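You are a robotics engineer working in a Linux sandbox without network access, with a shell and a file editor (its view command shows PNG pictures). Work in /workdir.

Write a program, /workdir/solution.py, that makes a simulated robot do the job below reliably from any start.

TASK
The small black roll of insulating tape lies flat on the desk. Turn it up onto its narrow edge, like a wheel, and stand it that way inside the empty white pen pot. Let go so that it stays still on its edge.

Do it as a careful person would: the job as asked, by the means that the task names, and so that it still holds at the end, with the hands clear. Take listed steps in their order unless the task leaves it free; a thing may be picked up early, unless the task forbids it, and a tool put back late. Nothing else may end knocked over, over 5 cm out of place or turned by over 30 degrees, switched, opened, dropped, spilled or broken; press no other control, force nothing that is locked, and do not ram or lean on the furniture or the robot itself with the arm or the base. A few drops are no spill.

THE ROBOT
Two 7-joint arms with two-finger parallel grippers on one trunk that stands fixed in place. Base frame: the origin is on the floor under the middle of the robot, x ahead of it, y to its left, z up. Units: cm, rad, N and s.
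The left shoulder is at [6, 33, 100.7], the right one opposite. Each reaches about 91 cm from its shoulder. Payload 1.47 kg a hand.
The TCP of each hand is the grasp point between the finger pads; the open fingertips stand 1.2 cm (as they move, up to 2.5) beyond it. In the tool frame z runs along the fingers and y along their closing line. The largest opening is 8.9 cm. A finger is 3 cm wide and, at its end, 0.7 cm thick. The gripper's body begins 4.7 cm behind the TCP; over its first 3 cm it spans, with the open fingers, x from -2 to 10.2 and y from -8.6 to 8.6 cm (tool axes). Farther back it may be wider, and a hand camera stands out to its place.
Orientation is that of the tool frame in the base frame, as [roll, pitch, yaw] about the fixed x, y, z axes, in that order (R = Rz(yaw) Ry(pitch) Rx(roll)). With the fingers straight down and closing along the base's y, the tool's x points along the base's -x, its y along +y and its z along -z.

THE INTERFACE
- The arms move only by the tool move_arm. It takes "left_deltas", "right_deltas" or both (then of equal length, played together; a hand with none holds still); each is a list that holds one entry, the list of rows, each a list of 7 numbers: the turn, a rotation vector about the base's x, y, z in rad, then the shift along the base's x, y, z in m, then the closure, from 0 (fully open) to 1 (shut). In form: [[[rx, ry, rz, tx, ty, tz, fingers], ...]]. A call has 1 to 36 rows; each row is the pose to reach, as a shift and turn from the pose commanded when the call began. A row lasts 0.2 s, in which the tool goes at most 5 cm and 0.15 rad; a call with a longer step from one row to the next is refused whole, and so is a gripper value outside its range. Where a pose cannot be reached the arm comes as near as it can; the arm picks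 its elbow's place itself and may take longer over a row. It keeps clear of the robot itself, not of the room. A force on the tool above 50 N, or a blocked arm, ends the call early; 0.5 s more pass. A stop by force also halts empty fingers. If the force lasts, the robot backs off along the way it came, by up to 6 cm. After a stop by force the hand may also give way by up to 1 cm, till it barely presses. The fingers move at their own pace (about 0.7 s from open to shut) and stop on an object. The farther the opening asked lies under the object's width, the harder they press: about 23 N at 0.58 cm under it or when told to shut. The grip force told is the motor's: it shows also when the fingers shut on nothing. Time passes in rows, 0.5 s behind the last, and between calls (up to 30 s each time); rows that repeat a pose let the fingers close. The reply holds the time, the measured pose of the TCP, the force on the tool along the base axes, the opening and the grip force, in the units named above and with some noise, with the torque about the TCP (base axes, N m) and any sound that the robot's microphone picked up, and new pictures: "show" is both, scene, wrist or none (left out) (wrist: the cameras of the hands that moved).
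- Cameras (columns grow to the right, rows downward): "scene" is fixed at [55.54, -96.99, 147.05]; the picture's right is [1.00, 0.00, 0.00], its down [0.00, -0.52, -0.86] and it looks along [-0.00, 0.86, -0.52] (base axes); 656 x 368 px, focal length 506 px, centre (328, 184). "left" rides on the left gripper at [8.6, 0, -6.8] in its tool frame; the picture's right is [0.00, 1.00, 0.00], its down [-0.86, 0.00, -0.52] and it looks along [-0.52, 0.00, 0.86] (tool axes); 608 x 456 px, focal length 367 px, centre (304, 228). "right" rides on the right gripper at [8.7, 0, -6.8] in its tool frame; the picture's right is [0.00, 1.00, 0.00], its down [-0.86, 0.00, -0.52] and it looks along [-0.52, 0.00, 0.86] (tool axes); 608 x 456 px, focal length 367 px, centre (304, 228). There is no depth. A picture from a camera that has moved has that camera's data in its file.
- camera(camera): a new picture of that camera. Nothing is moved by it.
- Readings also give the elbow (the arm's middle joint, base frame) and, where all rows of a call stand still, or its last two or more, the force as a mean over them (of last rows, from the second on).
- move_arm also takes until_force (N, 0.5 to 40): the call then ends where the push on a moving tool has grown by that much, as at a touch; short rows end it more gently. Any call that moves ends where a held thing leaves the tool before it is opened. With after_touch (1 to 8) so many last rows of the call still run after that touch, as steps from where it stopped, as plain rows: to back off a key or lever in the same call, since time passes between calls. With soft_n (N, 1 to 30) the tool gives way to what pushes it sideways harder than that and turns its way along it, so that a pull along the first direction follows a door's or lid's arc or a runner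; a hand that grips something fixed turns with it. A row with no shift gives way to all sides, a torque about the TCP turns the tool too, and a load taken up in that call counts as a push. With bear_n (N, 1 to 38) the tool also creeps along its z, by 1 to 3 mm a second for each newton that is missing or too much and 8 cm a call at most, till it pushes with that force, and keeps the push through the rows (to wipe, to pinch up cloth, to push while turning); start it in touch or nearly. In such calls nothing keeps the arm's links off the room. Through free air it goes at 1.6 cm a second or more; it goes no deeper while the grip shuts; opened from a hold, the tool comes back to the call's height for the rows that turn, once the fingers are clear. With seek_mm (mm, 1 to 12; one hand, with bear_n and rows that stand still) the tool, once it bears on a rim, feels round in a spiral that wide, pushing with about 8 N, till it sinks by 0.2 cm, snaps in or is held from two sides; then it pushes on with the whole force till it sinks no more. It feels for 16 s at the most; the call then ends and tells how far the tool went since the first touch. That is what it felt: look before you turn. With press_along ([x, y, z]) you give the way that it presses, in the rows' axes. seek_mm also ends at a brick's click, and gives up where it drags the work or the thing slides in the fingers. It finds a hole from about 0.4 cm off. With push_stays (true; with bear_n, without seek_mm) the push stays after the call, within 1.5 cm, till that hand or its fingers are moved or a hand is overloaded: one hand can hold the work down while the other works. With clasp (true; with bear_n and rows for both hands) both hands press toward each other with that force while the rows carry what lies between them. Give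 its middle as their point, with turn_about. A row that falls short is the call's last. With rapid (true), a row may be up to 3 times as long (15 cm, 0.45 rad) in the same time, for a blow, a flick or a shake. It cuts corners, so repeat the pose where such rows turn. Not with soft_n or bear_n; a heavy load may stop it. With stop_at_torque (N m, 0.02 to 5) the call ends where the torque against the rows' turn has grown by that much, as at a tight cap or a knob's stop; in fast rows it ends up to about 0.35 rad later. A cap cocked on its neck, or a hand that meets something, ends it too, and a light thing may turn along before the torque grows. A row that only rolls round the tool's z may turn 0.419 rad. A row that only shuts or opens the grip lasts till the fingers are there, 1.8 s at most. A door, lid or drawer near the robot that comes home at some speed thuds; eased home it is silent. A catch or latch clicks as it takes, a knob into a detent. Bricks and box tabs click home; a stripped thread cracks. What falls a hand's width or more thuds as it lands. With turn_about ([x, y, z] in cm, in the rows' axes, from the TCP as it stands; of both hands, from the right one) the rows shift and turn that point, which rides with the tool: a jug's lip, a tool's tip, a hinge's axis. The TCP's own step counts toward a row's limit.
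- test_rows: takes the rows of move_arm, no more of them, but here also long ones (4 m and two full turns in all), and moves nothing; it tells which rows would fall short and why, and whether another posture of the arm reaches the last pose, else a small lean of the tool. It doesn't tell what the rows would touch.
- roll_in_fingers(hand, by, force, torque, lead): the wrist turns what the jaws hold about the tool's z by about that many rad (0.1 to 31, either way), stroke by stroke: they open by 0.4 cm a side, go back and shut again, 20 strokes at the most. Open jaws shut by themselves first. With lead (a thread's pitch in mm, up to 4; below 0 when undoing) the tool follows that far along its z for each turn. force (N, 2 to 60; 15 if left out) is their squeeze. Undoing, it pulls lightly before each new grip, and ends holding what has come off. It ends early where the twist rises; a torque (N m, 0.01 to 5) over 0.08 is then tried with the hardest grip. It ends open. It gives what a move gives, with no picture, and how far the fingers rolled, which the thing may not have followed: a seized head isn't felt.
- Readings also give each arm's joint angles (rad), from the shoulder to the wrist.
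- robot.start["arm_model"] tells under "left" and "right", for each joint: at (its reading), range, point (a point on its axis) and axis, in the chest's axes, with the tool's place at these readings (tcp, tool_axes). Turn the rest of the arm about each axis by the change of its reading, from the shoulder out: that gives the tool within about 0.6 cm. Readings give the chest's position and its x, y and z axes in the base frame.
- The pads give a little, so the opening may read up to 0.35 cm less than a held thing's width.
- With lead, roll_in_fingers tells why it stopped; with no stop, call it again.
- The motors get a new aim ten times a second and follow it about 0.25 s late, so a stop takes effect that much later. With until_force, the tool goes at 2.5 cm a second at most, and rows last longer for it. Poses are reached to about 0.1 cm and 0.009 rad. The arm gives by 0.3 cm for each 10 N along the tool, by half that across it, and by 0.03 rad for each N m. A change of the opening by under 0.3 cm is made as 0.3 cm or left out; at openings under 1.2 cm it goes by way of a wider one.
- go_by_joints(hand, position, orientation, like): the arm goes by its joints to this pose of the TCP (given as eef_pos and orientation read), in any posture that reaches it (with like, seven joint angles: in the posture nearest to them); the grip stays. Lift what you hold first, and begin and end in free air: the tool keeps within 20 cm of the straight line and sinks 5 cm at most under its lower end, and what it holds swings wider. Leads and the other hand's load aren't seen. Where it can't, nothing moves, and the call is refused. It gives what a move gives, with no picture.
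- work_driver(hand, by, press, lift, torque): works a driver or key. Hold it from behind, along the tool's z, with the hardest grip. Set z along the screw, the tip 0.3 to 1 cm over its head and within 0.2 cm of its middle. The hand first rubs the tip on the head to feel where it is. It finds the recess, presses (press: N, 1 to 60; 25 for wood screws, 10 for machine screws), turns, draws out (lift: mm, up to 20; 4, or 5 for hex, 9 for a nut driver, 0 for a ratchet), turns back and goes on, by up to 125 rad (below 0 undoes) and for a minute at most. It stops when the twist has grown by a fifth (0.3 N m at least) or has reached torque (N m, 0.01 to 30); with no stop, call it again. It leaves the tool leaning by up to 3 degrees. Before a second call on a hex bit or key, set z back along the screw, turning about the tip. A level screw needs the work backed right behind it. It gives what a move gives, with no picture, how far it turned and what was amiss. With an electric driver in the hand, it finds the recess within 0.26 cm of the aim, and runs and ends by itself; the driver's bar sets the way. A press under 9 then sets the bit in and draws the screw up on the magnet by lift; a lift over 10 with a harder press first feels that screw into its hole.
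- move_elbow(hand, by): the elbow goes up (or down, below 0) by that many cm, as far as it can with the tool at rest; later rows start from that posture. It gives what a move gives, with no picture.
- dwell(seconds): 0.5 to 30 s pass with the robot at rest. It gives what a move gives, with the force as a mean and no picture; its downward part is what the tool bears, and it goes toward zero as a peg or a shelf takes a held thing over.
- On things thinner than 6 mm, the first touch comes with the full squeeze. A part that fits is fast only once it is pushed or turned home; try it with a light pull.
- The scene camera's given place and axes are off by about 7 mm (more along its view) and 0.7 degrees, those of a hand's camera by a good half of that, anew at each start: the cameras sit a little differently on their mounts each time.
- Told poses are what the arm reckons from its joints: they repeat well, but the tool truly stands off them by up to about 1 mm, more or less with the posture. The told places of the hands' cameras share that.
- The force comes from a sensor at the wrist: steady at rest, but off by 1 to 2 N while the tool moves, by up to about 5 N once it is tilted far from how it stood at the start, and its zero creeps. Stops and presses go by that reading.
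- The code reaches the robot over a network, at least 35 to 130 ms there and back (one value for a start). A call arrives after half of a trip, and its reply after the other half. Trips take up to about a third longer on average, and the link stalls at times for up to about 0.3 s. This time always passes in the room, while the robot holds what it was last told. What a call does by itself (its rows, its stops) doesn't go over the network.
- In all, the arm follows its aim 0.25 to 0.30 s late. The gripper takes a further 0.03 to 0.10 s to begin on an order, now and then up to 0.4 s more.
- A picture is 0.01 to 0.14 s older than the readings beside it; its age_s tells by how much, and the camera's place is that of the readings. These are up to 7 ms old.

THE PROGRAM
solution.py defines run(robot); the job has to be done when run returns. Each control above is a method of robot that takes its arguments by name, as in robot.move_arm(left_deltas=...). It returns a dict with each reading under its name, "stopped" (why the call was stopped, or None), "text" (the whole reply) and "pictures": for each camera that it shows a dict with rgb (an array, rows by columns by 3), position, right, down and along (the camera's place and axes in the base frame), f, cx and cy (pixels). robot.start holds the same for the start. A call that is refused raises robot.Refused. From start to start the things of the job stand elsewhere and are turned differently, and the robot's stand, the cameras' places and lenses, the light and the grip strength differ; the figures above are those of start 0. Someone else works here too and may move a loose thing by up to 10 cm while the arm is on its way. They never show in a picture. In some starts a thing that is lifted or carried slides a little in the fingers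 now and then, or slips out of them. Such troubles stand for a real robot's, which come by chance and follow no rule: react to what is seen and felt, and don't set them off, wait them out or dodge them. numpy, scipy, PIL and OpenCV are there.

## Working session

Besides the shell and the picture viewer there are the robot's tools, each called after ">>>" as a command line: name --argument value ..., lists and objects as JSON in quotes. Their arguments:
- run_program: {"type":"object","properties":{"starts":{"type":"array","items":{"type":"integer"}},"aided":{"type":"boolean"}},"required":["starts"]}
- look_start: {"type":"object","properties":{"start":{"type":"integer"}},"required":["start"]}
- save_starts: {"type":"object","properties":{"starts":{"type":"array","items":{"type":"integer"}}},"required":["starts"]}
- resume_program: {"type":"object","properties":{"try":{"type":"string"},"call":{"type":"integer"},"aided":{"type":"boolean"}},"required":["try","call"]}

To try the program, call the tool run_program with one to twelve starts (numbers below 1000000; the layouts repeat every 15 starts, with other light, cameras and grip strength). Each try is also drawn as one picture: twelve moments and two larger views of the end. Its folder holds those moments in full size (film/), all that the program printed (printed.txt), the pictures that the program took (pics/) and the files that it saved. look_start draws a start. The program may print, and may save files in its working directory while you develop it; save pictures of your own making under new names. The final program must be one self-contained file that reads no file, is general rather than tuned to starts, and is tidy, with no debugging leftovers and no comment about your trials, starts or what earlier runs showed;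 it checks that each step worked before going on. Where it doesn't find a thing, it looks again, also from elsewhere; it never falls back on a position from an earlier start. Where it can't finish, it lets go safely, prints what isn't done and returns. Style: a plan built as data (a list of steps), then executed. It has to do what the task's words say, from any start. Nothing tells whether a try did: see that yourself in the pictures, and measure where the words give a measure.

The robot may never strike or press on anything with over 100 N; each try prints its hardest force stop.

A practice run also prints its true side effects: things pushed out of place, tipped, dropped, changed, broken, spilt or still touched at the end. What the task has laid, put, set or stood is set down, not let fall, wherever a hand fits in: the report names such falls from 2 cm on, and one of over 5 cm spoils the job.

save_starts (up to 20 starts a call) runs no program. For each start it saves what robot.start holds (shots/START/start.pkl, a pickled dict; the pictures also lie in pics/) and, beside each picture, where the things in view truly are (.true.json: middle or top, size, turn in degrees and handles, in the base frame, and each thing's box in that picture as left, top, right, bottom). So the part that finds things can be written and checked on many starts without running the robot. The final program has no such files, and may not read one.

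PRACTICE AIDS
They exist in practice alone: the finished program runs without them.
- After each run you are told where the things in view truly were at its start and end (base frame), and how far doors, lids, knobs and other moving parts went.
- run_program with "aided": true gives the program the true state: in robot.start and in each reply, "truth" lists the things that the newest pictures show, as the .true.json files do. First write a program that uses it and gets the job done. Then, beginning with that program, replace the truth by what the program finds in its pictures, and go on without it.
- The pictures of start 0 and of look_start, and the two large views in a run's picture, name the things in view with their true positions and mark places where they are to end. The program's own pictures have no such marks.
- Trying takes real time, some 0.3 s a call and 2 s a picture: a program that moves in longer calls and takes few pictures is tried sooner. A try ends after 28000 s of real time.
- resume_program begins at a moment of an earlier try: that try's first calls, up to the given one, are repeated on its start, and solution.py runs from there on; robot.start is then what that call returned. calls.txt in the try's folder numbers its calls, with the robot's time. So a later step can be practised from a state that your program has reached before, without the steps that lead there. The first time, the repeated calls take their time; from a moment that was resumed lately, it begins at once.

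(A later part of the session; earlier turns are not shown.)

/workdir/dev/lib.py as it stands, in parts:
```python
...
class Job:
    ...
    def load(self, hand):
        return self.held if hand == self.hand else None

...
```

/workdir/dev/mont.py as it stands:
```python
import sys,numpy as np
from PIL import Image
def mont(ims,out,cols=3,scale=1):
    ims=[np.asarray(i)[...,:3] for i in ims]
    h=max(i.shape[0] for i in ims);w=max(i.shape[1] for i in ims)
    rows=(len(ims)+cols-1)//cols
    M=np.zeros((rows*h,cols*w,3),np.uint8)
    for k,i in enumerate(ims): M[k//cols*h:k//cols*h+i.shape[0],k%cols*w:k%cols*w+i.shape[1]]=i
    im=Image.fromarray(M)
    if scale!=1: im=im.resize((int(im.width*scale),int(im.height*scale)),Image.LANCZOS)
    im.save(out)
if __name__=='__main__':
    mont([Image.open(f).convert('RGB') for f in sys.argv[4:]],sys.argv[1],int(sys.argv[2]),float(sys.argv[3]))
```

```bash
        return Pose(np.array(self.readings[hand + "_eef_pos"], float),
                    Rotation.from_euler("xyz", self.readings[hand + "_orientation"]).as_matrix())

    def opening(self, hand):
        return self.readings[hand + "_opening"]

    def grips(self, hand, width):
        return self.asked[hand] == 0 and abs(self.opening(hand) - width) < 0.5

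    def view(self, name, picture):
        view = View(name, picture, {hand: (self.pose(hand), self.opening(hand)) for hand in HANDS})
        if name in HANDS:
            p, R = self.tool_in_camera[name]
            view.hands[name] = (Pose(view.position + p @ view.axes, view.axes.T @ R), self.opening(name))
        self.views.append(view.mount(self.mounts.get(name)))
        return view

    def look(self, name):
        return self.view(name, self.robot.camera(camera=name)["pictures"][name])

    def calibrated_look(self, hand):
        """A picture past the empty fingers, from which the camera's mount is learnt as well."""
        self.finger_views.append(self.look(hand))
        mount = find_mount([view for view in self.finger_views if view.name == hand][-5:])
        if mount is not None:
            self.mounts[hand] = mount
            for view in self.views:
                view.mount(self.mounts.get(view.name))
        return self.finger_views[-1]

    def wait(self, seconds):
        self.readings = self.robot.dwell(seconds=seconds)

    def follow(self, hand, poses, **options):
        """Run through the poses, one a row; tells whether the hand got through without a stop."""
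        closure = float(np.clip(1 - self.asked[hand] / FULL_OPENING, 0, 1))
        for first in range(0, len(poses), 36):
            start = self.pose(hand)
            rows = [turn_between(start.R, pose.R).tolist() + ((pose.p - start.p) / 100).tolist() + [closure]
                    for pose in poses[first:first + 36]]
            self.readings = self.robot.move_arm(**{hand + "_deltas": [rows]}, **options)
            if self.readings["stopped"]:
                return False
        return True

    def move(self, hand, poses, step):
        require(self.follow(hand, paced(poses, step)), f"the {hand} hand was stopped: {self.readings['stopped']}")
        pose = self.pose(hand)
        require(norm(pose.p - poses.p[-1]) < 1 and norm(turn_between(pose.R, poses.R[-1])) < 0.1,
                f"the {hand} hand fell short of its pose")

    def straight(self, hand, goal, step=1.5):
        self.move(hand, stacked([self.pose(hand), goal]), step)

    def feel(self, hand, goal, force, step=0.5):
        """Go straight for the goal, but only till a touch; tells how far short of it the hand ends."""
        self.follow(hand, paced(stacked([self.pose(hand), goal]), step), until_force=force)
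        return norm(self.pose(hand).p - goal.p)

    def swing(self, hand, way, step):
        """Follow the way in stretches, between which a sinking elbow is raised again."""
        turned = np.append(0, np.cumsum(np.abs(np.diff(way.joints, axis=0)).max(1)))
        cuts = np.searchsorted(turned, np.linspace(0, turned[-1], int(turned[-1] / 0.8) + 2)[1:-1])
        for first, last in zip([0, *cuts], [*cuts, len(turned) - 1]):
            self.move(hand, Pose(way.poses.p[first:last + 1], way.poses.R[first:last + 1]), step)
            elbows = self.arms[hand].forward(np.array([way.joints[last], self.readings[hand + "_joint angles"]]))[1][:, 3]
            if elbows[0, 2] - elbows[1, 2] > 1.5:
                self.readings = self.robot.move_elbow(hand=hand, by=float(elbows[0, 2] - elbows[1, 2]))

    def fingers(self, hand, opening):
        self.asked[hand] = opening
        self.follow(hand, [self.pose(hand)] * 3)

    def take_posture(self, hand, pose):
        """Go to the pose by the joints, into the posture that all poses are chosen for."""
        self.readings = self.robot.go_by_joints(
            hand=hand, position=pose.p.tolist(), orientation=Rotation.from_matrix(pose.R).as_euler("xyz").tolist(),
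            like=self.arms[hand].solve(pose)[0][0].tolist())
        require(not self.readings["stopped"], f"the {hand} hand was stopped: {self.readings['stopped']}")


E
cat > p6_main.py <<'E'
# ---------------------------------------------------------------- the job

LOOSE, BY_DIAMETER, BY_FACES = "loose", "held across its diameter", "held by its faces"

# Where the hands look from: ahead of and beside the things' middle, turned inward, and leaning.
LOOKOUTS = [(2, 16, 0, 40), (-8, 17, 25, 40), (0, 28, 70, 55), (-12, 30, -15, 45)]


class Job:
    """What is known about the desk, and the steps that act on it."""

    def __init__(self, robot):
        self.rig = Rig(robot)
        self.arms = self.rig.arms
        self.overviews = [self.rig.view(name, picture) for name, picture in robot.start["pictures"].items()]
        self.desk = self.room = self.roll = self.pot = None
        self.hand = None          # the hand that is to take, or holds, the roll
        self.held = None          # the roll in that hand's tool frame
        self.goal = None          # the pose that the working hand is closing in on
        self.way_out = None       # (hand, pose) to return to from a tight place
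        self.blind_posts = []     # watch posts from which the pot was not seen

    # ---- helpers

    @property
    def helper(self):
        return OTHER[self.hand]

    def grip(self):
        if self.held is None or self.rig.opening(self.hand) < 1:
            return LOOSE
        return BY_FACES if abs(self.held.axis[1]) > 0.5 else BY_DIAMETER

    def load(self, hand):
        return self.held if hand == self.hand else None

    def room_with_pot(self):
        return self.room.including(pot_gap, self.pot)

    def way(self, hand, goal):
        rig, other = self.rig, OTHER[hand]
        room = self.room_with_pot().including(hand_gap, rig.pose(other), rig.opening(other), self.load(other))
        return find_way(room, self.arms[hand], rig.pose(hand), goal, rig.opening(hand), self.load(hand))

    def travel(self, hand, goal):
        way = self.way(hand, goal)
        require(way.spare > 0, f"the {hand} hand has no clear way")
        self.rig.swing(hand, way, 3.5 if self.load(hand) is None else 2.0)

    def spread_hands(self, ahead, aside, inward, lean):
        """Bring both hands high over the desk, on either side of the things."""
        seen = [place for place in (self.roll and self.roll.centre, self.pot) if place is not None]
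        x, y, _ = np.mean(seen or [self.arms["left"].shoulder * [1, 0, 1] + [60, 0, 0]], 0)
        z = self.rig.pose("left").p[2] if self.desk is None else self.desk + 28
        goals = {hand: Pose(np.array([np.clip(x, 60, 72) + ahead, np.clip(y, -6, 6) + aside * arm.side, z]),
                            leaning(-inward * arm.side, lean)) for hand, arm in self.arms.items()}
        if self.room is None:
            for hand in sorted(HANDS, key=lambda hand: -y * self.arms[hand].side):
                self.rig.take_posture(hand, goals[hand])
        else:
            for hand in sorted(HANDS, key=lambda hand: -self.way(hand, goals[hand]).spare):
                self.travel(hand, goals[hand])

    def spot_things(self, views):
        """Look for the roll and the pot; tells whether the views show both."""
        roll = find_roll(views, self.room and self.desk)
        if roll is not None:
            self.roll = roll
            if self.room is None:
                self.desk = roll.centre[2] - ROLL_WIDTH / 2
        pot = None if self.desk is None else find_pot(views, self.desk)
        self.pot = self.pot if pot is None else pot
        return roll is not None and pot is not None

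    def sight_pot(self, views):
        """Bring the pot's place up to date; tells whether the views show it."""
        pot = find_pot(views, self.desk, self.pot)
        self.pot = self.pot if pot is None else pot
        return pot is not None

    def sight_roll(self):
        """Look closely at the loose roll, and move the goal along with it; tells by how much."""
        roll = find_roll([self.rig.calibrated_look(self.hand)], self.desk)
        require(roll is not None, "the roll is no longer under the hand")
        if roll.axis[2] > 0.9999 and abs(roll.centre[2] - ROLL_WIDTH / 2 - self.desk) < 0.6:
            self.desk = roll.centre[2] - ROLL_WIDTH / 2
        shift, self.roll = roll.centre - self.roll.centre, roll
        self.goal = Pose(self.goal.p + shift, self.goal.R)
        return norm(shift)

    def sight_held(self, views):
        held = find_held(self.held, [view.from_hand(self.hand) for view in trusted(views)])
        require(held is not None, "the roll does not show between the fingers")
        self.held = held

    def post_helper(self, busy, aside):
        """Have the free hand watch the pot, clear of the poses at which the other one will be busy."""
        room = self.room_with_pot()
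        for pose in busy:
            room = room.including(hand_gap, pose, FULL_OPENING, self.held)
        arm = self.arms[self.helper]
        aside = max([aside] + [arm.side * pose.p[1] + 18 for pose in busy])
        post = choose_watch_post(room, arm, self.pot, aside, self.blind_posts)
        self.travel(self.helper, usable(post, "the free hand has no place to watch from"))

    def wanted_hold(self, hand):
        """How that hand had best hold the roll for the pot, and the merit of its entry."""
        entry = choose_entry(self.room, self.arms[hand], self.pot)
        return face_hold(lean_of(entry.pose.R)), entry.merit

    def choose_grasp(self, hand):
        """That hand's grasp; its merit includes that of the entry into the pot that would follow."""
        room, arm = self.room_with_pot(), self.arms[hand]
        hold, merit = self.wanted_hold(hand if stands(self.roll) else OTHER[hand])
        grasp = (choose_face_grasp(room, arm, self.roll, hold) if stands(self.roll)
                 else choose_diameter_grasp(room, arm, self.roll))
        return Choice(grasp.merit + merit, grasp.pose)

    def in_pot(self, R):
        return placing(self.pot + (POT_FLOOR + ROLL_RADIUS) * UP, self.held, R)

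    def back_out(self, step=1.0):
        if self.way_out is not None:
            self.rig.straight(*self.way_out, step)
            self.way_out = None

    # ---- steps

    def survey(self):
        if self.roll is None:
            self.spot_things(self.overviews)
        views = []
        for lookout in LOOKOUTS:
            self.spread_hands(*lookout)
            for hand in HANDS:
                if self.rig.opening(hand) < FULL_OPENING - 0.3:
                    self.rig.fingers(hand, FULL_OPENING)
                views.append(self.rig.calibrated_look(hand))
            if self.spot_things(views):
                break
        else:
            require(self.spot_things(views + [self.rig.look("scene")]), "the roll or the pot is nowhere to be seen")
        self.overviews += views
        self.room = Room(self.overviews, self.desk, [(self.roll.centre, ROLL_RADIUS), (self.pot, POT_RADIUS)])

    def assign_hands(self):
        grasps = {hand: self.choose_grasp(hand) for hand in HANDS}
        self.hand = max(HANDS, key=lambda hand: grasps[hand].merit)
        self.goal = usable(grasps[self.hand], "the roll or the pot is out of the hands' reach")
        self.post_helper([self.goal, raised(self.goal, 2 * HOVER), self.rig.pose(self.hand)], aside=26)

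    def hover(self):
        self.rig.fingers(self.hand, FACE_OPENING if stands(self.roll) else PICK_OPENING)
        for _ in range(3):
            pot = self.pot
            self.travel(self.hand, raised(self.goal, HOVER))
            self.sight_pot([self.rig.calibrated_look(self.helper)])
            if self.sight_roll() < 0.8 and norm(self.pot - pot) < 0.8:
                return
            self.goal = usable(self.choose_grasp(self.hand), "the roll has moved out of this hand's reach")
        raise Setback("the things do not stay where they are seen")

    def pick_up(self):
        rig, hand = self.rig, self.hand
        self.way_out = (hand, raised(self.goal, HOVER))
        rig.straight(hand, raised(self.goal, 2.5), step=1.0)
        require(self.sight_roll() < 0.8, "the roll has moved")
        rig.straight(hand, raised(self.goal, 2.0))
        require(rig.feel(hand, self.goal, force=5) < 0.4, "the fingers met something on their way down")
        rig.fingers(hand, 0)
        require(rig.grips(hand, ROLL_WIDTH if stands(self.roll) else 2 * ROLL_RADIUS), "the fingers missed the roll")
        self.held = centred(to_tool(rig.pose(hand), self.roll))
        self.back_out()

    def offer(self):
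        self.sight_held([self.rig.look(self.hand)])
        self.sight_pot([self.rig.look(self.helper)])
        giving, taking = choose_meeting(self.room_with_pot(), self.arms[self.hand], self.arms[self.helper],
                                        self.held, self.wanted_hold(self.helper)[0], self.pot)
        self.travel(self.hand, usable(giving, "the hands have no place to meet"))
        self.rig.fingers(self.helper, FACE_OPENING)
        self.travel(self.helper, backed(taking.pose, STAND_OFF))

    def hand_over(self):
        rig, giver, taker = self.rig, self.hand, self.helper
        hold = self.wanted_hold(taker)[0]
        self.sight_held([rig.look(giver), rig.look(taker)])
        roll = to_base(rig.pose(giver), self.held)
        goal = taking_pose(rig.pose(giver), self.held, hold, np.sign(roll.axis @ rig.pose(taker).R[:, 1]))
        self.way_out = (taker, backed(goal, STAND_OFF))
        rig.straight(taker, backed(goal, 2.5), step=1.0)
        require(rig.feel(taker, goal, force=5) < 0.3, "the taking fingers met something")
        rig.fingers(taker, 0)
        require(rig.grips(taker, ROLL_WIDTH), "the taking fingers missed the roll")
        self.hand, self.held = taker, centred(to_tool(rig.pose(taker), roll))
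        rig.fingers(giver, FULL_OPENING)
        self.back_out()
        self.sight_held([rig.look(giver)])

    def make_way(self):
        entry = choose_entry(self.room, self.arms[self.hand], self.pot, self.held)
        self.post_helper([self.rig.pose(self.hand), raised(entry.pose, POT_HOVER)], aside=0)
        if not self.sight_pot([self.rig.calibrated_look(self.helper)]):
            self.blind_posts.append(self.rig.pose(self.helper))
            require(self.sight_pot([self.rig.look(self.hand), self.rig.look("scene")]), "the pot is out of sight")

    def carry(self):
        for _ in range(3):
            entry = usable(choose_entry(self.room, self.arms[self.hand], self.pot, self.held),
                           "the hand cannot enter the pot as it holds the roll")
            self.travel(self.hand, raised(entry, POT_HOVER))
            views = [self.rig.look(hand) for hand in HANDS]
            require(self.sight_pot(views), "the pot is no longer under the roll")
            self.sight_held(views)
            self.goal = self.in_pot(entry.R)
            if norm(self.goal.p - entry.p) < 0.6:
                return
        raise Setback("the things do not stay where they are seen")

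    def lower(self):
        rig, hand = self.rig, self.hand
        self.way_out = (hand, raised(self.goal, POT_HOVER))
        rig.straight(hand, raised(self.goal, POT_HOVER - 1))
        require(rig.feel(hand, raised(self.goal, 0.8), force=4) < 0.3, "the roll met something above the pot's floor")
        deepest = self.pot[2] + POT_HEIGHT - NECK * -self.goal.R[2, 2] - 0.2
        rig.feel(hand, raised(self.goal, max(deepest - self.goal.p[2], -0.6)), force=2, step=0.1)
        require(rig.pose(hand).p[2] - self.goal.p[2] < 0.5, "the roll did not reach the pot's floor")
        require(self.sight_pot([rig.look(self.helper)]) and norm(self.in_pot(self.goal.R).p - self.goal.p) < 1.2,
                "the pot is not round the roll")

    def let_go(self):
        rig, hand = self.rig, self.hand
        rig.fingers(hand, RELEASE_OPENING)
        require(rig.opening(hand) > ROLL_WIDTH + 0.3, "the fingers did not open")
        self.roll, self.held = to_base(rig.pose(hand), self.held), None
        rig.wait(1)
        rig.straight(hand, raised(rig.pose(hand), 2.5), step=0.3)
        self.back_out()

    def inspect(self):
        rig, hand = self.rig, self.hand
        rig.fingers(hand, FULL_OPENING)
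        self.travel(hand, usable(choose_look_into(self.room_with_pot(), self.arms[hand], self.pot),
                                 "no camera can look into the pot"))
        last = None
        for _ in range(6):
            patch = dark_patch(rig.look(hand), self.pot)
            require(patch is not None, "the roll is not in the pot")
            middle, length, breadth = patch
            require(length > 1.5 * ROLL_RADIUS and breadth < 1.5 * ROLL_WIDTH, "the roll is not on its edge")
            if last is not None and norm(middle - last) < 0.1:
                return
            last = middle
            rig.wait(2)
        raise Setback("the roll does not come to rest")

    def clear_hands(self):
        self.spread_hands(-10, 26, 0, 20)

    # ---- when a step fails

    def recover(self):
        """Let things settle, open what holds nothing, and leave any tight place."""
        self.rig.wait(1.5)
        if self.grip() == LOOSE:
            self.held = None
        for hand in HANDS:
            if self.rig.asked[hand] == 0 and self.load(hand) is None:
                self.rig.fingers(hand, self.rig.opening(hand) + 1.5)
        self.back_out()

    def set_down(self):
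        """Put the held roll back on bare desk."""
        rig, hand = self.rig, self.hand
        goal = usable(choose_set_down(self.room_with_pot(), self.arms[hand], self.held), "no bare desk is in reach")
        self.post_helper([rig.pose(hand), raised(goal, HOVER)], aside=26)
        self.travel(hand, raised(goal, HOVER))
        self.way_out = (hand, raised(goal, HOVER))
        rig.feel(hand, raised(goal, -1.5), force=3, step=0.3)
        rig.fingers(hand, rig.opening(hand) + 1.5)
        self.held = None
        self.back_out()


def centred(held):
    """The roll as shutting fingers leave it: midway between them, and square to their pads."""
    axis = np.array([0.0, 1.0, 0.0]) if abs(held.axis[1]) > 0.5 else unit(held.axis * [1, 0, 1])
    return Roll(held.centre * [1, 0, 1], axis)


# A step runs if the roll is gripped as `grip` says, and has to leave it in one of the ways in `leaves`.
Step = namedtuple("Step", "name action grip leaves")

PLAN = [
    Step("find the roll and the pot", Job.survey, LOOSE, [LOOSE]),
    Step("choose the hands", Job.assign_hands, LOOSE, [LOOSE]),
    Step("hover over the roll", Job.hover, LOOSE, [LOOSE]),
    Step("pick the roll up", Job.pick_up, LOOSE, [BY_DIAMETER, BY_FACES]),
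    Step("tip the roll toward the other hand", Job.offer, BY_DIAMETER, [BY_DIAMETER]),
    Step("take the roll by its faces", Job.hand_over, BY_DIAMETER, [BY_FACES]),
    Step("make way and look at the pot", Job.make_way, BY_FACES, [BY_FACES]),
    Step("bring the roll upright over the pot", Job.carry, BY_FACES, [BY_FACES]),
    Step("lower the roll to the pot's floor", Job.lower, BY_FACES, [BY_FACES]),
    Step("let go", Job.let_go, BY_FACES, [LOOSE]),
    Step("see that the roll stands still on its edge", Job.inspect, LOOSE, [LOOSE]),
    Step("take the hands clear", Job.clear_hands, LOOSE, [LOOSE]),
]
MOST_SETBACKS = 12


def run(robot):
    job, index, setbacks = Job(robot), 0, []

    def attempt(name, action, leaves=None):
        try:
            action(job)
            require(leaves is None or job.grip() in leaves, "the roll has left the fingers")
        except (Setback, robot.Refused) as trouble:
            print(f"Could not {name}: {trouble}.")
            return False
        return True

    while index < len(PLAN):
        step = PLAN[index]
        if step.grip != job.grip() or attempt(step.name, step.action, step.leaves):
            index += 1
            continue
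        setbacks.append(step)
        attempt("back out", Job.recover)
        giving_up = len(setbacks) > MOST_SETBACKS
        if job.grip() != LOOSE and (giving_up or setbacks.count(step) % 3 == 0):
            attempt("set the roll down", Job.set_down)
        if giving_up:
            print("Not done: " + "; ".join(step.name for step in PLAN[index:]) + ".")
            return
        index = [step.grip for step in PLAN].index(job.grip())
    print("Done: the roll stands on its edge in the pot.")
E
cat > dbg.py <<'E'


# ---- development instrumentation
import pickle as _pk, time as _time
np.set_printoptions(precision=2,suppress=True,linewidth=200)
_SHOTS=[]; _TAG=['start']; _TR={}
_LOG=open('moves.txt','w')
def _log(*a): print(*a,file=_LOG,flush=True)
def _upd(tr):
    for t in tr or []:
        if t['name']=='insulating tape' and 'centre' in t: _TR['roll']=np.array(t['centre']); _TR['tilt']=t['tilt']
        if t['name']=='pen pot': _TR['pot']=np.array((t.get('centre') or t['top'])[:2]+[76.])
_oview=Rig.view
def _look(self,name):
    r=self.robot.camera(camera=name)
    self.truth=r.get('truth'); _upd(self.truth)
    return self.view(name,r['pictures'][name])
def _view(self,name,picture):
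    v=_oview(self,name,picture)
    _SHOTS.append(dict(tag=_TAG[0],name=name,pic=picture,hands={h:((x[0].p,x[0].R),x[1]) for h,x in v.hands.items()},truth=getattr(self,'truth',self.robot.start.get('truth')),mounts=self.mounts,time=self.readings['time']))
    v.idx=len(_SHOTS)-1
    return v
Rig.look=_look; Rig.view=_view
_ofollow=Rig.follow
def _follow(self,hand,poses,**o):
    ok=_ofollow(self,hand,poses,**o); r=self.readings; p=self.pose(hand); _upd(r.get('truth'))
    extra=[l for l in r['text'].split('\n') if not l.startswith(('time','left_','right_','chest','stops so','left joints','right joints'))]
    _log('   ',_TAG[0],hand[0],'t',r['time'],p.p,'err',np.round(p.p-poses[-1].p,2),round(float(norm(turn_between(p.R,poses[-1].R))),3),'w',self.opening(hand),'F',r[hand+'_force'],'q',np.round(r[hand+'_joint angles'],1).tolist(),'el',round(r[hand+'_elbow'][2]),_TR.get('roll',''),_TR.get('tilt',''),extra or '')
    return ok
Rig.follow=_follow
def _wrap(name,show):
    f=globals()[name]
    def g(*a,**k):
        t=_time.process_time(); r=f(*a,**k); _log('  *',name,show(r,*a) if r is not None else ('None',[[v.idx for v in x] for x in a if isinstance(x,list)]),'cpu',round(_time.process_time()-t,1)); return r
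    globals()[name]=g
_ix=lambda vs:[v.idx for v in vs]
_wrap('find_roll',lambda r,vs,*a:f"{_ix(vs)} {r.centre} {r.axis} ERR {r.centre-_TR['roll'] if 'roll' in _TR else ''}")
_wrap('find_pot',lambda r,vs,*a:f"{_ix(vs)} {r} ERR {r-_TR['pot'] if 'pot' in _TR else ''}")
_wrap('find_mount',lambda r,vs:f"{_ix(vs)} {vs[0].name} {r[:3]} {np.degrees(r[3:])}")
_wrap('find_held',lambda r,h,vs:f"{_ix(vs)} {h.centre}->{r.centre} {h.axis}->{r.axis}")
_wrap('dark_patch',lambda r,v,p:f"{v.idx} {r}")
_wrap('find_way',lambda r,*a:f"spare {r.spare:.1f} top {r.poses.p[:,2].max():.1f}")
_sc=lambda r,*a:f"{r.merit:.1f} {r.pose.p} head {heading_of(r.pose.R[:,0]):.0f} lean {lean_of(r.pose.R):.0f}"
for _n in 'choose_diameter_grasp choose_face_grasp choose_entry choose_watch_post choose_look_into choose_set_down'.split(): _wrap(_n,_sc)
_wrap('choose_meeting',lambda r,*a:_sc(r[0])+' | '+_sc(r[1]))
_osh=Job.sight_held
def _sh(self,views):
    _SHOTS[views[0].idx]['held']=(self.hand,tuple(self.held),_ix(views))
    _osh(self,views)
    if 'roll' in _TR:
        b=to_base(self.rig.pose(self.hand),self.held); _log('  * held ERR(tool)',self.rig.pose(self.hand).R.T@(b.centre-_TR['roll']),'tilt',round(np.degrees(np.arccos(abs(b.axis[2]))),1),_TR['tilt'])
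Job.sight_held=_sh
def _tagged(step):
    def act(job):
        _TAG[0]=step.action.__name__; _log('STEP',step.name,job.hand)
        try: step.action(job)
        except Exception as e: _log('FAIL',repr(e)); raise
    return step._replace(action=act)
PLAN=[_tagged(s) for s in PLAN]
_orun=run
def run(robot):
    _upd(robot.start.get('truth'))
    try: _orun(robot)
    finally: _pk.dump(_SHOTS,open('shots.pkl','wb'))
E
cat > ../mk.sh <<'E'
#!/bin/sh
cd /workdir; if [ "$1" = final ]; then cat dev/p[0-6]_*.py > solution.py; else cat dev/p[0-6]_*.py dev/dbg.py $1 > solution.py; fi; python -m pyflakes solution.py 2>/dev/null; python -m py_compile solution.py; wc -l solution.py
E
chmod +x ../mk.sh; sed -i "s/if mounted: v.mount(s\['mount'\])/v.shot=s; v.idx=len(V)-1\n        if mounted: v.mount(s['mounts'].get(v.name))/; s/p\[0-5\]/p[0-6]/" data.py; ../mk.sh; python t_start.py 'range(15)'
```

```text
1340 solution.py
0 [-0.12  0.17 -0.12] [2.2, 0.3, None] [0.35 0.04 0.08] [3.2, None, 0.3] 1.4
1 [-0.29  0.1   0.26] [0.7, 0.2, None] [-0.03  0.24  0.28] [0.7, 0.4, 0.4] 1.3
2 [ 0.55 -0.31 -1.12] [1.7, 1.3, None] [ 0.62 -0.08 -1.21] [1.3, 1.4, None] 1.2
3 [ 0.11 -0.75 -0.27] [0.5, None, 1.0] [ 0.06  0.71 -0.7 ] [0.3, 0.8, None] 1.2
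4 [ 0.23 -0.31 -0.19] [1.7, 0.7, None] [-0.41  0.08 -0.4 ] [0.3, None, 0.8] 1.2
5 [ 0.91  0.35 -0.42] [2.0, 0.4, 1.5] [ 0.83  0.32 -0.25] [0.8, None, 0.6] 1.3
6 [-0.49  0.46  0.18] [0.7, None, None] [-0.72  0.58  0.29] [1.2, None, 0.5] 1.2
7 [-0.33 -0.66 -0.03] [1.9, None, 0.8] [ 0.17  0.79 -0.13] [0.8, None, None] 1.2
8 [ 0.35 -0.7  -0.28] [1.0, None, 1.5] [ 0.46 -0.53 -0.19] [1.0, None, 0.5] 1.3
9 [-1.37  0.36 -0.84] [1.6, None, None] [ 1.28 -0.75 -0.79] [1.3, None, 0.4] 1.2
10 [ 0.23 -0.02 -1.17] [2.1, 0.6, None] [ 1.66 -0.41 -1.08] [1.5, None, 0.2] 1.2
11 [ 0.72 -0.38 -0.78] [1.6, 1.4, None] [-0.82 -0.8  -0.76] [0.9, None, 0.4] 1.2
12 [ 0.37  0.19 -0.22] [0.9, 0.5, 0.7] [ 0.22 -0.4   0.05] [1.1, None, 0.5] 1.2
13 [ 0.69  0.08 -0.49] [1.5, 0.2, None] [ 2.37  0.06 -0.45] [0.6, None, 1.8] 1.2
14 [-0.19 -0.33  0.66] [2.2, 0.4, 0.7] [-0.   -0.47  0.31] [1.7, 0.3, 0.5] 1.2
```

>>> run_program --starts '[3,0,2]' --aided true

```text
start 3: the program ran to its end; ended at 602 s after 334 calls; force stops 0; side effects: none; picture: runs/008_start3/film.png
truly, at the start (base frame, cm): insulating tape middle [79.4, -1.9, 76.9], turned 138.0 degrees; pen pot top [64.7, -6.0, 76.4], turned -90.0 degrees; pen pot middle [64.7, -6.0, 80.9], turned -90.0 degrees; fineliner pen middle [86.6, 11.4, 84.4], turned 179.0 degrees; fineliner pen middle [87.1, 13.2, 84.7], turned 143.0 degrees
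truly, at the end (base frame, cm): insulating tape middle [69.5, -19.1, 79.1], turned -120.0 degrees; pen pot top [64.7, -6.0, 76.4], turned -90.0 degrees; pen pot middle [64.7, -6.0, 80.9], turned -90.0 degrees; grey laptop lid middle [92.1, -25.6, 83.5], turned to -0.0 degrees (shut 0.0, open 100.0); grey laptop middle [93.8, -25.7, 82.7], turned -92.0 degrees; laptop stand middle [92.8, -25.6, 80.9], turned -92.0 degrees; fineliner pen middle [88.5, 8.5, 85.0], turned -109.0 degrees; fineliner pen middle [87.1, 13.2, 84.7], turned 143.0 degrees; laptop charging plug middle [103.1, -11.2, 88.2], turned -92.0 degrees; fineliner pen middle [87.1, 9.7, 84.1], turned -145.0 degrees; fineliner pen middle [86.6, 11.4, 84.4], turned 179.0 degrees; fineliner pen middle [88.6, 14.3, 85.0], turned 107.0 degrees; fineliner pen middle [90.3, 8.6, 84.1], turned -73.0 degrees; fineliner pen middle [90.4, 14.1, 84.1], turned 71.0 degrees; notepad middle [98.2, -1.0, 76.3], turned -96.0 degrees; fineliner pen middle [91.9, 9.6, 85.0], turned -37.0 degrees
truly, parts that move: grey laptop lid turns from 0 (shut) to 100 (open) degrees: -0 at the start, -0 to -0 on the way, -0 at the end
Could not lower the roll to the pot's floor: the pot is not round the roll.
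Could not lower the roll to the pot's floor: the pot is not round the roll.
Could not lower the roll to the pot's floor: the pot is not round the roll.
Could not hover over the roll: the roll is no longer under the hand.
Could not hover over the roll: the roll is no longer under the hand.
Could not hover over the roll: the roll is no longer under the hand.
Could not hover over the roll: the roll is no longer under the hand.
Could not hover over the roll: the roll is no longer under the hand.
Could not hover over the roll: the roll is no longer under the hand.
Could not hover over the roll: the roll is no longer under the hand.
Could not hover over the roll: the roll is no longer under the hand.
Could not hover over the roll: the roll is no longer under the hand.
Could not hover over the roll: the roll is no longer under the hand.
Not done: hover over the roll; pick the roll up; tip the roll toward the other hand; take the roll by its faces; make way and look at the pot; bring the roll upright over the pot; lower the roll to the pot's floor; let go; see that the roll stands still on its edge; take the hands clear.

start 0: the program ran to its end; ended at 497 s after 266 calls; force stops 0; side effects: none; picture: runs/008_start0/film.png
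truly, at the start (base frame, cm): insulating tape middle [65.0, -20.9, 76.9], turned 104.0 degrees; pen pot top [72.9, 14.1, 76.4], turned 39.0 degrees; pen pot middle [72.9, 14.1, 80.9], turned 39.0 degrees; fineliner pen middle [82.1, 3.2, 84.7], turned 143.0 degrees
truly, at the end (base frame, cm): insulating tape middle [73.6, -7.7, 79.1], turned 150.0 degrees; pen pot top [72.9, 14.1, 76.4], turned 39.0 degrees; fineliner pen middle [82.1, -0.3, 84.1], turned -145.0 degrees; fineliner pen middle [83.5, -1.5, 85.0], turned -109.0 degrees; fineliner pen middle [81.6, 1.4, 84.4], turned 179.0 degrees; fineliner pen middle [82.1, 3.2, 84.7], turned 143.0 degrees; fineliner pen middle [85.3, -1.4, 84.1], turned -73.0 degrees; fineliner pen middle [86.9, -0.4, 85.0], turned -37.0 degrees; fineliner pen middle [83.6, 4.3, 85.0], turned 107.0 degrees; fineliner pen middle [87.5, 1.3, 84.7], turned -1.0 degrees; pen cup middle [84.5, 1.4, 80.7], turned -90.0 degrees; fineliner pen middle [85.4, 4.1, 84.1], turned 71.0 degrees; fineliner pen middle [86.9, 3.1, 84.4], turned 35.0 degrees; pen pot middle [72.9, 14.1, 80.9], turned 39.0 degrees; notepad middle [93.2, -11.0, 76.3], turned -96.0 degrees; laptop charging plug middle [98.1, -21.2, 88.2], turned -92.0 degrees
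truly, parts that move: grey laptop lid turns from 0 (shut) to 100 (open) degrees: -0 at the start, -0 to -0 on the way, -0 at the end; keyboard number pad three key slides from 0 (shut) to 2 (open) mm: -0 at the start, -0 to -0 on the way, -0 at the end; keyboard number pad zero key slides from 0 (shut) to 2 (open) mm: -0 at the start, -0 to -0 on the way, -0 at the end; keyboard number pad two key slides from 0 (shut) to 2 (open) mm: -0 at the start, -0 to -0 on the way, -0 at the end; keyboard number pad six key slides from 0 (shut) to 2 (open) mm: -0 at the start, -0 to -0 on the way, -0 at the end; keyboard number pad one key slides from 0 (shut) to 2 (open) mm: -0 at the start, -0 to -0 on the way, -0 at the end; keyboard forward arrow key slides from 0 (shut) to 2 (open) mm: -0 at the start, -0 to -0 on the way, -0 at the end; keyboard number pad five key slides from 0 (shut) to 2 (open) mm: -0 at the start, -0 to -0 on the way, -0 at the end
Could not pick the roll up: the roll is no longer under the hand.
Could not pick the roll up: the right hand was stopped: stopped in row 10 (right hand): the held thing left the tool; the commanded pose is now the measured one.
Could not lower the roll to the pot's floor: the pot is not round the roll.
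Could not lower the roll to the pot's floor: the pot is not round the roll.
Could not lower the roll to the pot's floor: the pot is not round the roll.
Could not hover over the roll: the roll is no longer under the hand.
Could not hover over the roll: the roll is no longer under the hand.
Could not hover over the roll: the roll is no longer under the hand.
Could not hover over the roll: the roll is no longer under the hand.
Could not hover over the roll: the roll is no longer under the hand.
Could not hover over the roll: the roll is no longer under the hand.
Could not hover over the roll: the roll is no longer under the hand.
Could not hover over the roll: the roll is no longer under the hand.
Not done: hover over the roll; pick the roll up; tip the roll toward the other hand; take the roll by its faces; make way and look at the pot; bring the roll upright over the pot; lower the roll to the pot's floor; let go; see that the roll stands still on its edge; take the hands clear.

start 2: the program ran to its end; ended at 502 s after 272 calls; force stops 0; side effects: none; picture: runs/008_start2/film.png
truly, at the start (base frame, cm): insulating tape middle [61.7, -11.1, 76.9], turned 54.0 degrees; pen pot top [58.7, -0.3, 76.4], turned -19.0 degrees; pen pot middle [58.7, -0.3, 80.9], turned -19.0 degrees; fineliner pen middle [81.6, 6.4, 84.4], turned 179.0 degrees; fineliner pen middle [82.1, 8.2, 84.7], turned 143.0 degrees; fineliner pen middle [82.1, 4.7, 84.1], turned -145.0 degrees; fineliner pen middle [83.6, 9.3, 85.0], turned 107.0 degrees; fineliner pen middle [83.5, 3.5, 85.0], turned -109.0 degrees
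truly, at the end (base frame, cm): insulating tape middle [65.3, -16.2, 79.1], turned -30.0 degrees; pen pot top [58.7, -0.3, 76.4], turned -19.0 degrees; pen pot middle [58.7, -0.3, 80.9], turned -19.0 degrees; grey laptop lid middle [87.1, -30.6, 83.5], turned to -0.0 degrees (shut 0.0, open 100.0); fineliner pen middle [83.5, 3.5, 85.0], turned -109.0 degrees; fineliner pen middle [82.1, 4.7, 84.1], turned -145.0 degrees; fineliner pen middle [81.6, 6.4, 84.4], turned 179.0 degrees; grey laptop middle [88.8, -30.7, 82.7], turned -92.0 degrees; fineliner pen middle [85.3, 3.6, 84.1], turned -73.0 degrees; laptop stand middle [87.8, -30.6, 80.9], turned -92.0 degrees; fineliner pen middle [82.1, 8.2, 84.7], turned 143.0 degrees; pen cup middle [84.5, 6.4, 80.7], turned -90.0 degrees; fineliner pen middle [83.6, 9.3, 85.0], turned 107.0 degrees; fineliner pen middle [87.5, 6.3, 84.7], turned -1.0 degrees; fineliner pen middle [85.4, 9.1, 84.1], turned 71.0 degrees; notepad middle [93.2, -6.0, 76.3], turned -96.0 degrees
truly, parts that move: grey laptop lid turns from 0 (shut) to 100 (open) degrees: -0 at the start, -0 to -0 on the way, -0 at the end; keyboard number pad three key slides from 0 (shut) to 2 (open) mm: -0 at the start, -0 to -0 on the way, -0 at the end; keyboard number pad six key slides from 0 (shut) to 2 (open) mm: -0 at the start, -0 to -0 on the way, -0 at the end
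Could not lower the roll to the pot's floor: the pot is not round the roll.
Could not lower the roll to the pot's floor: the pot is not round the roll.
Could not lower the roll to the pot's floor: the pot is not round the roll.
Could not hover over the roll: the roll is no longer under the hand.
Could not hover over the roll: the roll is no longer under the hand.
Could not hover over the roll: the roll is no longer under the hand.
Could not hover over the roll: the roll is no longer under the hand.
Could not hover over the roll: the roll is no longer under the hand.
Could not hover over the roll: the roll is no longer under the hand.
Could not hover over the roll: the roll is no longer under the hand.
Could not hover over the roll: the roll is no longer under the hand.
Could not hover over the roll: the roll is no longer under the hand.
Could not hover over the roll: the roll is no longer under the hand.
Not done: hover over the roll; pick the roll up; tip the roll toward the other hand; take the roll by its faces; make way and look at the pot; bring the roll upright over the pot; lower the roll to the pot's floor; let go; see that the roll stands still on its edge; take the hands clear.
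```

```bash
cd /workdir; cut -c1-230 runs/008_start3/moves.txt | head -95; grep -n -A3 "STEP hover" runs/008_start3/moves.txt | tail -3;  grep "find_roll" runs/008_start3/moves.txt | head -8; grep "find_roll" runs/008_start0/moves.txt | head -8
```

```text
STEP find the roll and the pot None
  * find_roll [0, 1, 2] [79.51 -2.65 76.68] [-0.  0.  1.] ERR [ 0.11 -0.75 -0.22] cpu 0.1
  * find_pot [0, 1, 2] [64.76 -5.29 75.3 ] ERR [ 0.06  0.71 -0.7 ] cpu 0.7
  * find_mount [3] left [ 0.51 -0.06  0.16] [ 0.03 -0.02 -0.34] cpu 0.1
  * find_mount [4] right [-0.36  0.37 -0.4 ] [-0.05 -0.08 -0.04] cpu 0.1
  * find_roll [3, 4] [79.49 -1.84 76.75] [-0. -0.  1.] ERR [ 0.09  0.06 -0.15] cpu 0.1
  * find_pot ('None', [[3, 4]]) cpu 0.3
  * find_mount [3, 5] left [ 0.49 -0.06  0.16] [ 0.07  0.04 -0.37] cpu 0.2
  * find_mount [4, 6] right [-0.35  0.37 -0.4 ] [-0.06 -0.13 -0.  ] cpu 0.2
  * find_roll [3, 4, 5, 6] [79.5  -1.86 76.91] [-0.  0.  1.] ERR [0.1  0.04 0.01] cpu 0.1
  * find_pot [3, 4, 5, 6] [64.75 -5.96 75.98] ERR [ 0.05  0.04 -0.02] cpu 0.8
STEP choose the hands None
  * choose_entry 9.7 [64.75 -5.96 83.75] head 10 lean 0 cpu 0.1
  * choose_diameter_grasp 6.1 [79.18 -1.3  78.67] head -60 lean 45 cpu 0.1
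  * choose_entry 8.9 [64.9  -6.02 83.78] head -20 lean 9 cpu 0.1
  * choose_diameter_grasp 3.6 [79.2  -1.97 78.65] head 20 lean 25 cpu 0.1
  * choose_watch_post 10.3 [ 58.07 -25.79 102.  ] head 71 lean 53 cpu 0.1
  * find_way spare 9.0 top 103.8 cpu 0.0
    assign_hands r t 18.7 [ 60.43 -23.66 102.75] err [-0.03  0.05  0.02] 0.008 w 8.88 F [0.8, -0.2, 0.3] q [0.1, 0.0, -0.1, 2.0, 0.8, 0.9, -1.3] el 130 [79.4 -1.9 76.9] 0 
    assign_hands r t 20.7 [ 58.12 -25.83 101.95] err [ 0.05 -0.04 -0.05] 0.005 w 8.88 F [-0.1, 0.7, 0.7] q [-0.1, 0.1, -0.1, 2.0, 1.0, 1.2, -1.9] el 130 [79.4 -1.9 76.9] 0 
STEP hover over the roll left
    hover l t 22.1 [ 63.98  13.38 103.82] err [-0.01  0.    0.01] 0.0 w 7.81 F [0.3, 0.2, 0.0] q [0.3, 0.0, 0.0, 2.1, 0.2, 0.3, -0.3] el 130 [79.4 -1.9 76.9] 0 
  * find_way spare 1.6 top 103.8 cpu 0.0
    hover l t 24.4 [72.62  5.1  93.54] err [0.03 0.04 0.01] 0.003 w 7.81 F [-0.1, 0.6, -0.3] q [0.2, 0.6, 0.2, 1.6, 0.5, 0.4, -0.8] el 123 [79.4 -1.9 76.9] 0 
    hover l t 26.4 [79.21 -1.24 85.62] err [ 0.03  0.06 -0.05] 0.009 w 7.81 F [0.4, -0.3, 0.4] q [0.1, 1.0, 0.4, 1.1, 0.4, 0.5, -1.1] el 111 [79.4 -1.9 76.9] 0 
  * find_mount [4, 6, 7] right [-0.35  0.37 -0.4 ] [-0.08 -0.15 -0.01] cpu 0.3
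  * find_pot [7] [64.7  -5.94 76.09] ERR [-0.    0.06  0.09] cpu 0.1
  * find_mount [3, 5, 8] left [ 0.49 -0.06  0.15] [ 0.04  0.06 -0.37] cpu 0.3
  * find_roll [8] [79.36 -1.93 76.85] [-0.  0.  1.] ERR [-0.04 -0.03 -0.05] cpu 0.0
STEP pick the roll up left
    pick_up l t 29.5 [78.96 -1.37 81.15] err [-0.07 -0.01  0.04] 0.003 w 7.81 F [0.1, 0.1, 0.6] q [0.1, 1.1, 0.4, 1.1, 0.4, 0.4, -1.2] el 109 [79.4 -1.9 76.9] 0 
  * find_mount [3, 5, 8, 9] left [ 0.49 -0.07  0.14] [ 0.01  0.03 -0.37] cpu 0.4
  * find_roll [9] [79.38 -1.91 76.87] [-0. -0.  1.] ERR [-0.02 -0.01 -0.03] cpu 0.0
    pick_up l t 31.5 [79.12 -1.42 80.58] err [ 0.07 -0.07 -0.04] 0.004 w 7.81 F [0.1, 0.0, 0.3] q [0.1, 1.1, 0.4, 1.1, 0.4, 0.4, -1.2] el 109 [79.4 -1.9 76.9] 0 
    pick_up l t 33.5 [79.03 -1.32 78.61] err [-0.02  0.03 -0.01] 0.008 w 7.81 F [-0.4, 0.0, 0.3] q [0.1, 1.2, 0.4, 1.1, 0.4, 0.4, -1.2] el 107 [79.4 -1.9 76.9] 0 
    pick_up l t 35.2 [79.03 -1.32 78.62] err [0.   0.   0.01] 0.002 w 6.08 F [-0.4, 0.1, 0.6] q [0.1, 1.2, 0.4, 1.1, 0.4, 0.4, -1.2] el 107 [79.4 -1.9 77. ] 0 
    pick_up l t 37.8 [79.01 -1.42 85.62] err [-0.02 -0.06  0.01] 0.002 w 6.08 F [0.1, 0.2, -0.3] q [0.1, 1.0, 0.4, 1.1, 0.4, 0.5, -1.1] el 111 [79.4 -2.  84. ] 0 
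STEP tip the roll toward the other hand left
  * find_held [10] [-0.76 -0.    1.72]->[-0.74  0.01  1.73] [ 0.71  0.   -0.7 ]->[ 0.71  0.   -0.71] cpu 0.0
  * held ERR(tool) [-0.09  0.05  0.1 ] tilt 0.2 0
  * find_pot [11] [64.69 -5.97 76.12] ERR [-0.01  0.03  0.12] cpu 0.1
  * choose_entry 9.7 [64.69 -5.97 83.89] head 10 lean 0 cpu 0.1
  * choose_meeting 6.3 [66.01 16.49 89.12] head -90 lean 75 | 6.3 [66.  11.3 90.1] head 0 lean -0 cpu 0.3
  * find_way spare 2.2 top 89.1 cpu 0.0
    offer l t 41.2 [71.58  8.84 87.65] err [0.   0.03 0.03] 0.001 w 6.08 F [0.2, -0.4, 0.3] q [-0.3, 0.9, 0.7, 1.4, 0.6, 0.9, -1.6] el 115 [71.6  7.9 86.1] 12 
    offer l t 44.5 [65.99 16.56 89.13] err [-0.02  0.07  0.01] 0.007 w 6.08 F [0.1, 0.0, 0.1] q [-0.5, 0.8, 0.5, 1.6, 1.0, 1.2, -2.2] el 117 [66.  15.1 88. ] 30 
    offer r t 46.2 [ 58.11 -25.84 101.99] err [ 0.   -0.05  0.03] 0.008 w 3.36 F [-0.3, 0.4, 0.8] q [-0.1, 0.1, -0.1, 2.0, 1.0, 1.2, -1.9] el 130 [66.  15.1 88. ] 30 
  * find_way spare 2.7 top 102.0 cpu 0.0
    offer r t 49.1 [62.52 -7.47 96.69] err [ 0.01  0.06 -0.06] 0.003 w 3.36 F [0.3, 0.3, 0.5] q [0.2, 0.4, -0.0, 1.8, 1.2, 1.0, -1.1] el 126 [66.  15.1 88. ] 30 
    offer r t 51.5 [65.99  6.96 92.62] err [-0.01 -0.01  0.02] 0.006 w 3.36 F [0.4, -0.1, 0.9] q [0.3, 0.7, 0.0, 1.4, 1.2, 1.0, -0.4] el 119 [66.  15.1 88. ] 30 
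STEP take the roll by its faces left
  * choose_entry 9.7 [64.69 -5.97 83.89] head 10 lean 0 cpu 0.1
  * find_held [12, 13] [-0.74  0.01  1.73]->[-0.72  0.01  1.73] [ 0.71  0.   -0.71]->[ 0.69  0.   -0.72] cpu 0.0
  * held ERR(tool) [-0.02  0.01  0.08] tilt 31.5 30
    hand_over r t 53.7 [65.97  9.26 91.55] err [-0.06  0.01  0.05] 0.011 w 3.36 F [-0.1, 0.3, 0.6] q [0.4, 0.8, 0.1, 1.4, 1.2, 1.0, -0.3] el 118 [66.  15.1 88. ] 30 
    hand_over r t 56.2 [65.99 11.38 90.13] err [-0.02 -0.01 -0.06] 0.007 w 3.36 F [-0.2, 0.4, 0.9] q [0.4, 0.8, 0.1, 1.3, 1.2, 0.9, -0.3] el 117 [66.  15.1 88. ] 30 
    hand_over r t 57.8 [66.   11.38 90.15] err [0.01 0.   0.02] 0.002 w 1.92 F [0.0, 0.3, 1.4] q [0.4, 0.8, 0.1, 1.3, 1.2, 0.9, -0.3] el 117 [66.  15.1 88. ] 30 
    hand_over l t 59.2 [66.   16.51 89.11] err [ 0.01 -0.01  0.02] 0.0 w 8.88 F [0.2, 0.3, 0.9] q [-0.5, 0.8, 0.5, 1.6, 1.0, 1.2, -2.2] el 117 [66.  15.1 87.9] 30 
    hand_over r t 61.7 [66.12  7.01 92.79] err [ 0.08 -0.11 -0.01] 0.004 w 1.92 F [0.0, 0.2, 0.3] q [0.3, 0.7, 0.0, 1.4, 1.2, 1.0, -0.3] el 119 [66.1 10.7 90.6] 29 
  * find_held [14] [ 0.01 -0.    4.25]->[ 0.   -0.02  4.25] [0. 1. 0.]->[-0.  1.  0.] cpu 0.0
  * held ERR(tool) [-0.02  0.04 -0.04] tilt 31.4 29
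STEP make way and look at the pot right
  * choose_entry 9.7 [64.69 -5.98 83.87] head 10 lean 0 cpu 0.1
  * choose_watch_post 9.9 [ 64.03  24.59 108.09] head -89 lean 59 cpu 0.1
  * find_way spare 1.3 top 108.1 cpu 0.0
    make_way l t 64.5 [ 64.    24.64 108.08] err [-0.03  0.05 -0.01] 0.004 w 8.88 F [0.1, 0.2, 0.5] q [-0.6, 0.4, 0.5, 1.5, 0.8, 1.5, -1.8] el 125 [66.1 10.8 90.6] 29 
  * find_mount [3, 5, 8, 9, 15] left [ 0.48 -0.07  0.13] [ 0.01  0.06 -0.39] cpu 0.5
  * find_pot [15] [64.58 -6.26 75.93] ERR [-0.12 -0.26 -0.07] cpu 0.0
STEP bring the roll upright over the pot right
  * choose_entry 9.7 [64.58 -6.27 83.68] head 10 lean 0 cpu 0.1
  * find_way spare 0.8 top 95.0 cpu 0.0
    carry r t 67.5 [65.3   0.63 93.92] err [-0.08  0.01  0.05] 0.004 w 1.92 F [-0.1, 0.6, 0.2] q [0.4, 0.7, -0.1, 1.2, 0.7, 1.3, -0.1] el 119 [64.7  3.  90.4] 55 
    carry r t 70.1 [64.61 -6.24 95.07] err [0.03 0.03 0.02] 0.005 w 1.92 F [0.4, 0.1, -0.2] q [0.7, 0.7, -0.4, 1.2, 0.3, 1.3, 0.1] el 120 [64.6 -6.2 90.8] 88 
  * find_pot [16, 17] [64.62 -6.08 76.08] ERR [-0.08 -0.08  0.08] cpu 0.1
  * find_held [16, 17] [ 0.   -0.02  4.25]->[-0.03 -0.02  4.32] [-0.  1.  0.]->[0. 1. 0.] cpu 0.0
  * held ERR(tool) [-0.04  0.02  0.05] tilt 90.0 88
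STEP lower the roll to the pot's floor right
    lower r t 71.9 [64.64 -6.1  94.2 ] err [-0.01 -0.01 -0.07] 0.002 w 1.92 F [0.4, 0.1, -0.2] q [0.7, 0.7, -0.4, 1.2, 0.3, 1.3, 0.1] el 120 [64.7 -6.  89.9] 88 
    lower r t 77.2 [64.66 -6.11 84.71] err [ 0.01 -0.02  0.01] 0.002 w 1.92 F [0.4, -0.1, 0.0] q [0.7, 0.8, -0.4, 1.4, 0.3, 1.1, 0.1] el 119 [64.7 -6.  80.4] 88 
    lower r t 80.9 [64.7  -6.04 83.73] err [0.05 0.05 0.23] 0.005 w 1.92 F [0.2, 0.3, 0.4] q [0.7, 0.8, -0.4, 1.4, 0.3, 1.1, 0.1] el 118 [64.7 -6.  79.5] 88 ["stopped in row 16 (right hand): the force on the tool changed by as muc
  * find_pot ('None', [[18]]) cpu 0.0
FAIL Setback('the pot is not round the roll')
    lower r t 86.8 [64.57 -6.07 95.26] err [-0.08  0.02 -0.01] 0.002 w 1.92 F [0.1, -0.1, -0.3] q [0.7, 0.7, -0.4, 1.2, 0.2, 1.3, 0.1] el 121 [64.6 -6.  91. ] 88 
STEP make way and look at the pot right
  * choose_entry 9.7 [64.65 -6.09 83.9 ] head 10 lean 0 cpu 0.1
  * choose_watch_post 11.1 [64.05 14.17 96.15] head -88 lean 61 cpu 0.1
  * find_way spare 11.4 top 108.1 cpu 0.0
    make_way l t 89.5 [64.06 14.1  96.19] err [ 0.01 -0.07  0.04] 0.005 w 8.88 F [0.1, 0.2, 1.0] q [-0.4, 0.5, 0.5, 1.7, 0.9, 1.1, -2.0] el 124 [64.6 -6.  91. ] 88 
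  * find_mount [5, 8, 9, 15, 19] left [ 0.47 -0.07  0.13] [-0.02  0.11 -0.4 ] cpu 0.5
  * find_pot [19] [64.64 -5.96 76.09] ERR [-0.06  0.04  0.09] cpu 0.1
STEP bring the roll upright over the pot right
  * choose_entry 9.7 [64.67 -5.98 83.91] head 10 lean 0 cpu 0.1
  * find_way spare 1.0 top 95.3 cpu 0.0
    carry r t 91.7 [64.68 -6.06 95.28] err [ 0.01 -0.08  0.  ] 0.003 w 1.92 F [0.0, 0.0, -0.1] q [0.7, 0.7, -0.4, 1.2, 0.2, 1.3, 0.1] el 121 [64.7 -6.  91. ] 88 
  * find_pot [20, 21] [64.66 -6.03 76.01] ERR [-0.04 -0.03  0.01] cpu 0.1
606-    hover r t 593.4 [ 59.14 -23.02 103.99] err [ 0.   -0.01  0.  ] 0.0 w 3.44 F [-0.1, 1.0, -0.1] q [2.6, 0.2, -2.4, 2.3, 0.8, 0.5, -0.9] el 130 [ 69.5 -19.1  79.1] 90 
607-  * find_way spare 3.8 top 104.0 cpu 0.0
608-    hover r t 595.7 [ 65.32 -21.13  95.5 ] err [ 0.    0.   -0.05] 0.006 w 3.44 F [-0.5, 0.8, -0.1] q [2.6, -0.3, -2.4, 1.9, -0.0, 0.7, -0.7] el 127 [ 69.5 -19.1  79.1] 90 
  * find_roll [0, 1, 2] [79.51 -2.65 76.68] [-0.  0.  1.] ERR [ 0.11 -0.75 -0.22] cpu 0.1
  * find_roll [3, 4] [79.49 -1.84 76.75] [-0. -0.  1.] ERR [ 0.09  0.06 -0.15] cpu 0.1
  * find_roll [3, 4, 5, 6] [79.5  -1.86 76.91] [-0.  0.  1.] ERR [0.1  0.04 0.01] cpu 0.1
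  * find_roll [8] [79.36 -1.93 76.85] [-0.  0.  1.] ERR [-0.04 -0.03 -0.05] cpu 0.0
  * find_roll [9] [79.38 -1.91 76.87] [-0. -0.  1.] ERR [-0.02 -0.01 -0.03] cpu 0.0
  * find_roll ('None', [[27, 28]]) cpu 0.0
  * find_roll [27, 28, 29, 30] [ 69.61 -19.34  78.87] [-0.87  0.49  0.  ] ERR [ 0.11 -0.24 -0.23] cpu 0.1
  * find_roll ('None', [[32]]) cpu 0.0
  * find_roll [0, 1, 2] [ 64.88 -20.73  76.83] [-0.  0.  1.] ERR [-0.12  0.17 -0.07] cpu 0.1
  * find_roll [3, 4] [ 64.74 -21.06  76.83] [0. 0. 1.] ERR [-0.26 -0.16 -0.07] cpu 0.0
  * find_roll [6] [ 65.03 -20.95  76.96] [0. 0. 1.] ERR [ 0.03 -0.05  0.06] cpu 0.0
  * find_roll ('None', [[7]]) cpu 0.0
  * find_roll [8, 9] [ 68.75 -26.2   76.85] [0. 0. 1.] ERR [-0.15 -0.1  -0.05] cpu 0.1
  * find_roll [11] [ 68.82 -26.02  76.92] [0. 0. 1.] ERR [-0.08  0.08  0.02] cpu 0.0
  * find_roll [12] [ 68.84 -26.02  76.94] [0. 0. 1.] ERR [-0.06  0.08  0.04] cpu 0.0
  * find_roll [13, 14] [ 68.43 -26.93  76.86] [0. 0. 1.] ERR [-0.17 -0.03 -0.04] cpu 0.1
```

```bash
cd /workdir; cat > dev/sh.py <<'E'
import pickle,sys,glob,cv2,numpy as np
from mont import mont
# sh.py scale cols run_start:indices ...
ims=[]
for a in sys.argv[3:]:
    d,ix=a.split(':'); r,st=d.split('_')
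    S=pickle.load(open(f'/workdir/runs/{int(r):03d}_start{st}/shots.pkl','rb'))
    for i in (eval('['+ix+']') if ix else range(3,len(S))):
        im=S[i]['pic']['rgb'].copy(); cv2.putText(im,f"s{st} {i} {S[i]['tag']} {S[i]['name']}",(5,25),0,.8,(0,255,0),2); ims.append(im)
mont(ims,'/workdir/v.png',int(sys.argv[2]),float(sys.argv[1]))
E
python dev/sh.py .6 4 8_3:16,17,18,22,27,28,29,32 8_0:6,7,12,13
```

```text
(no output)
```

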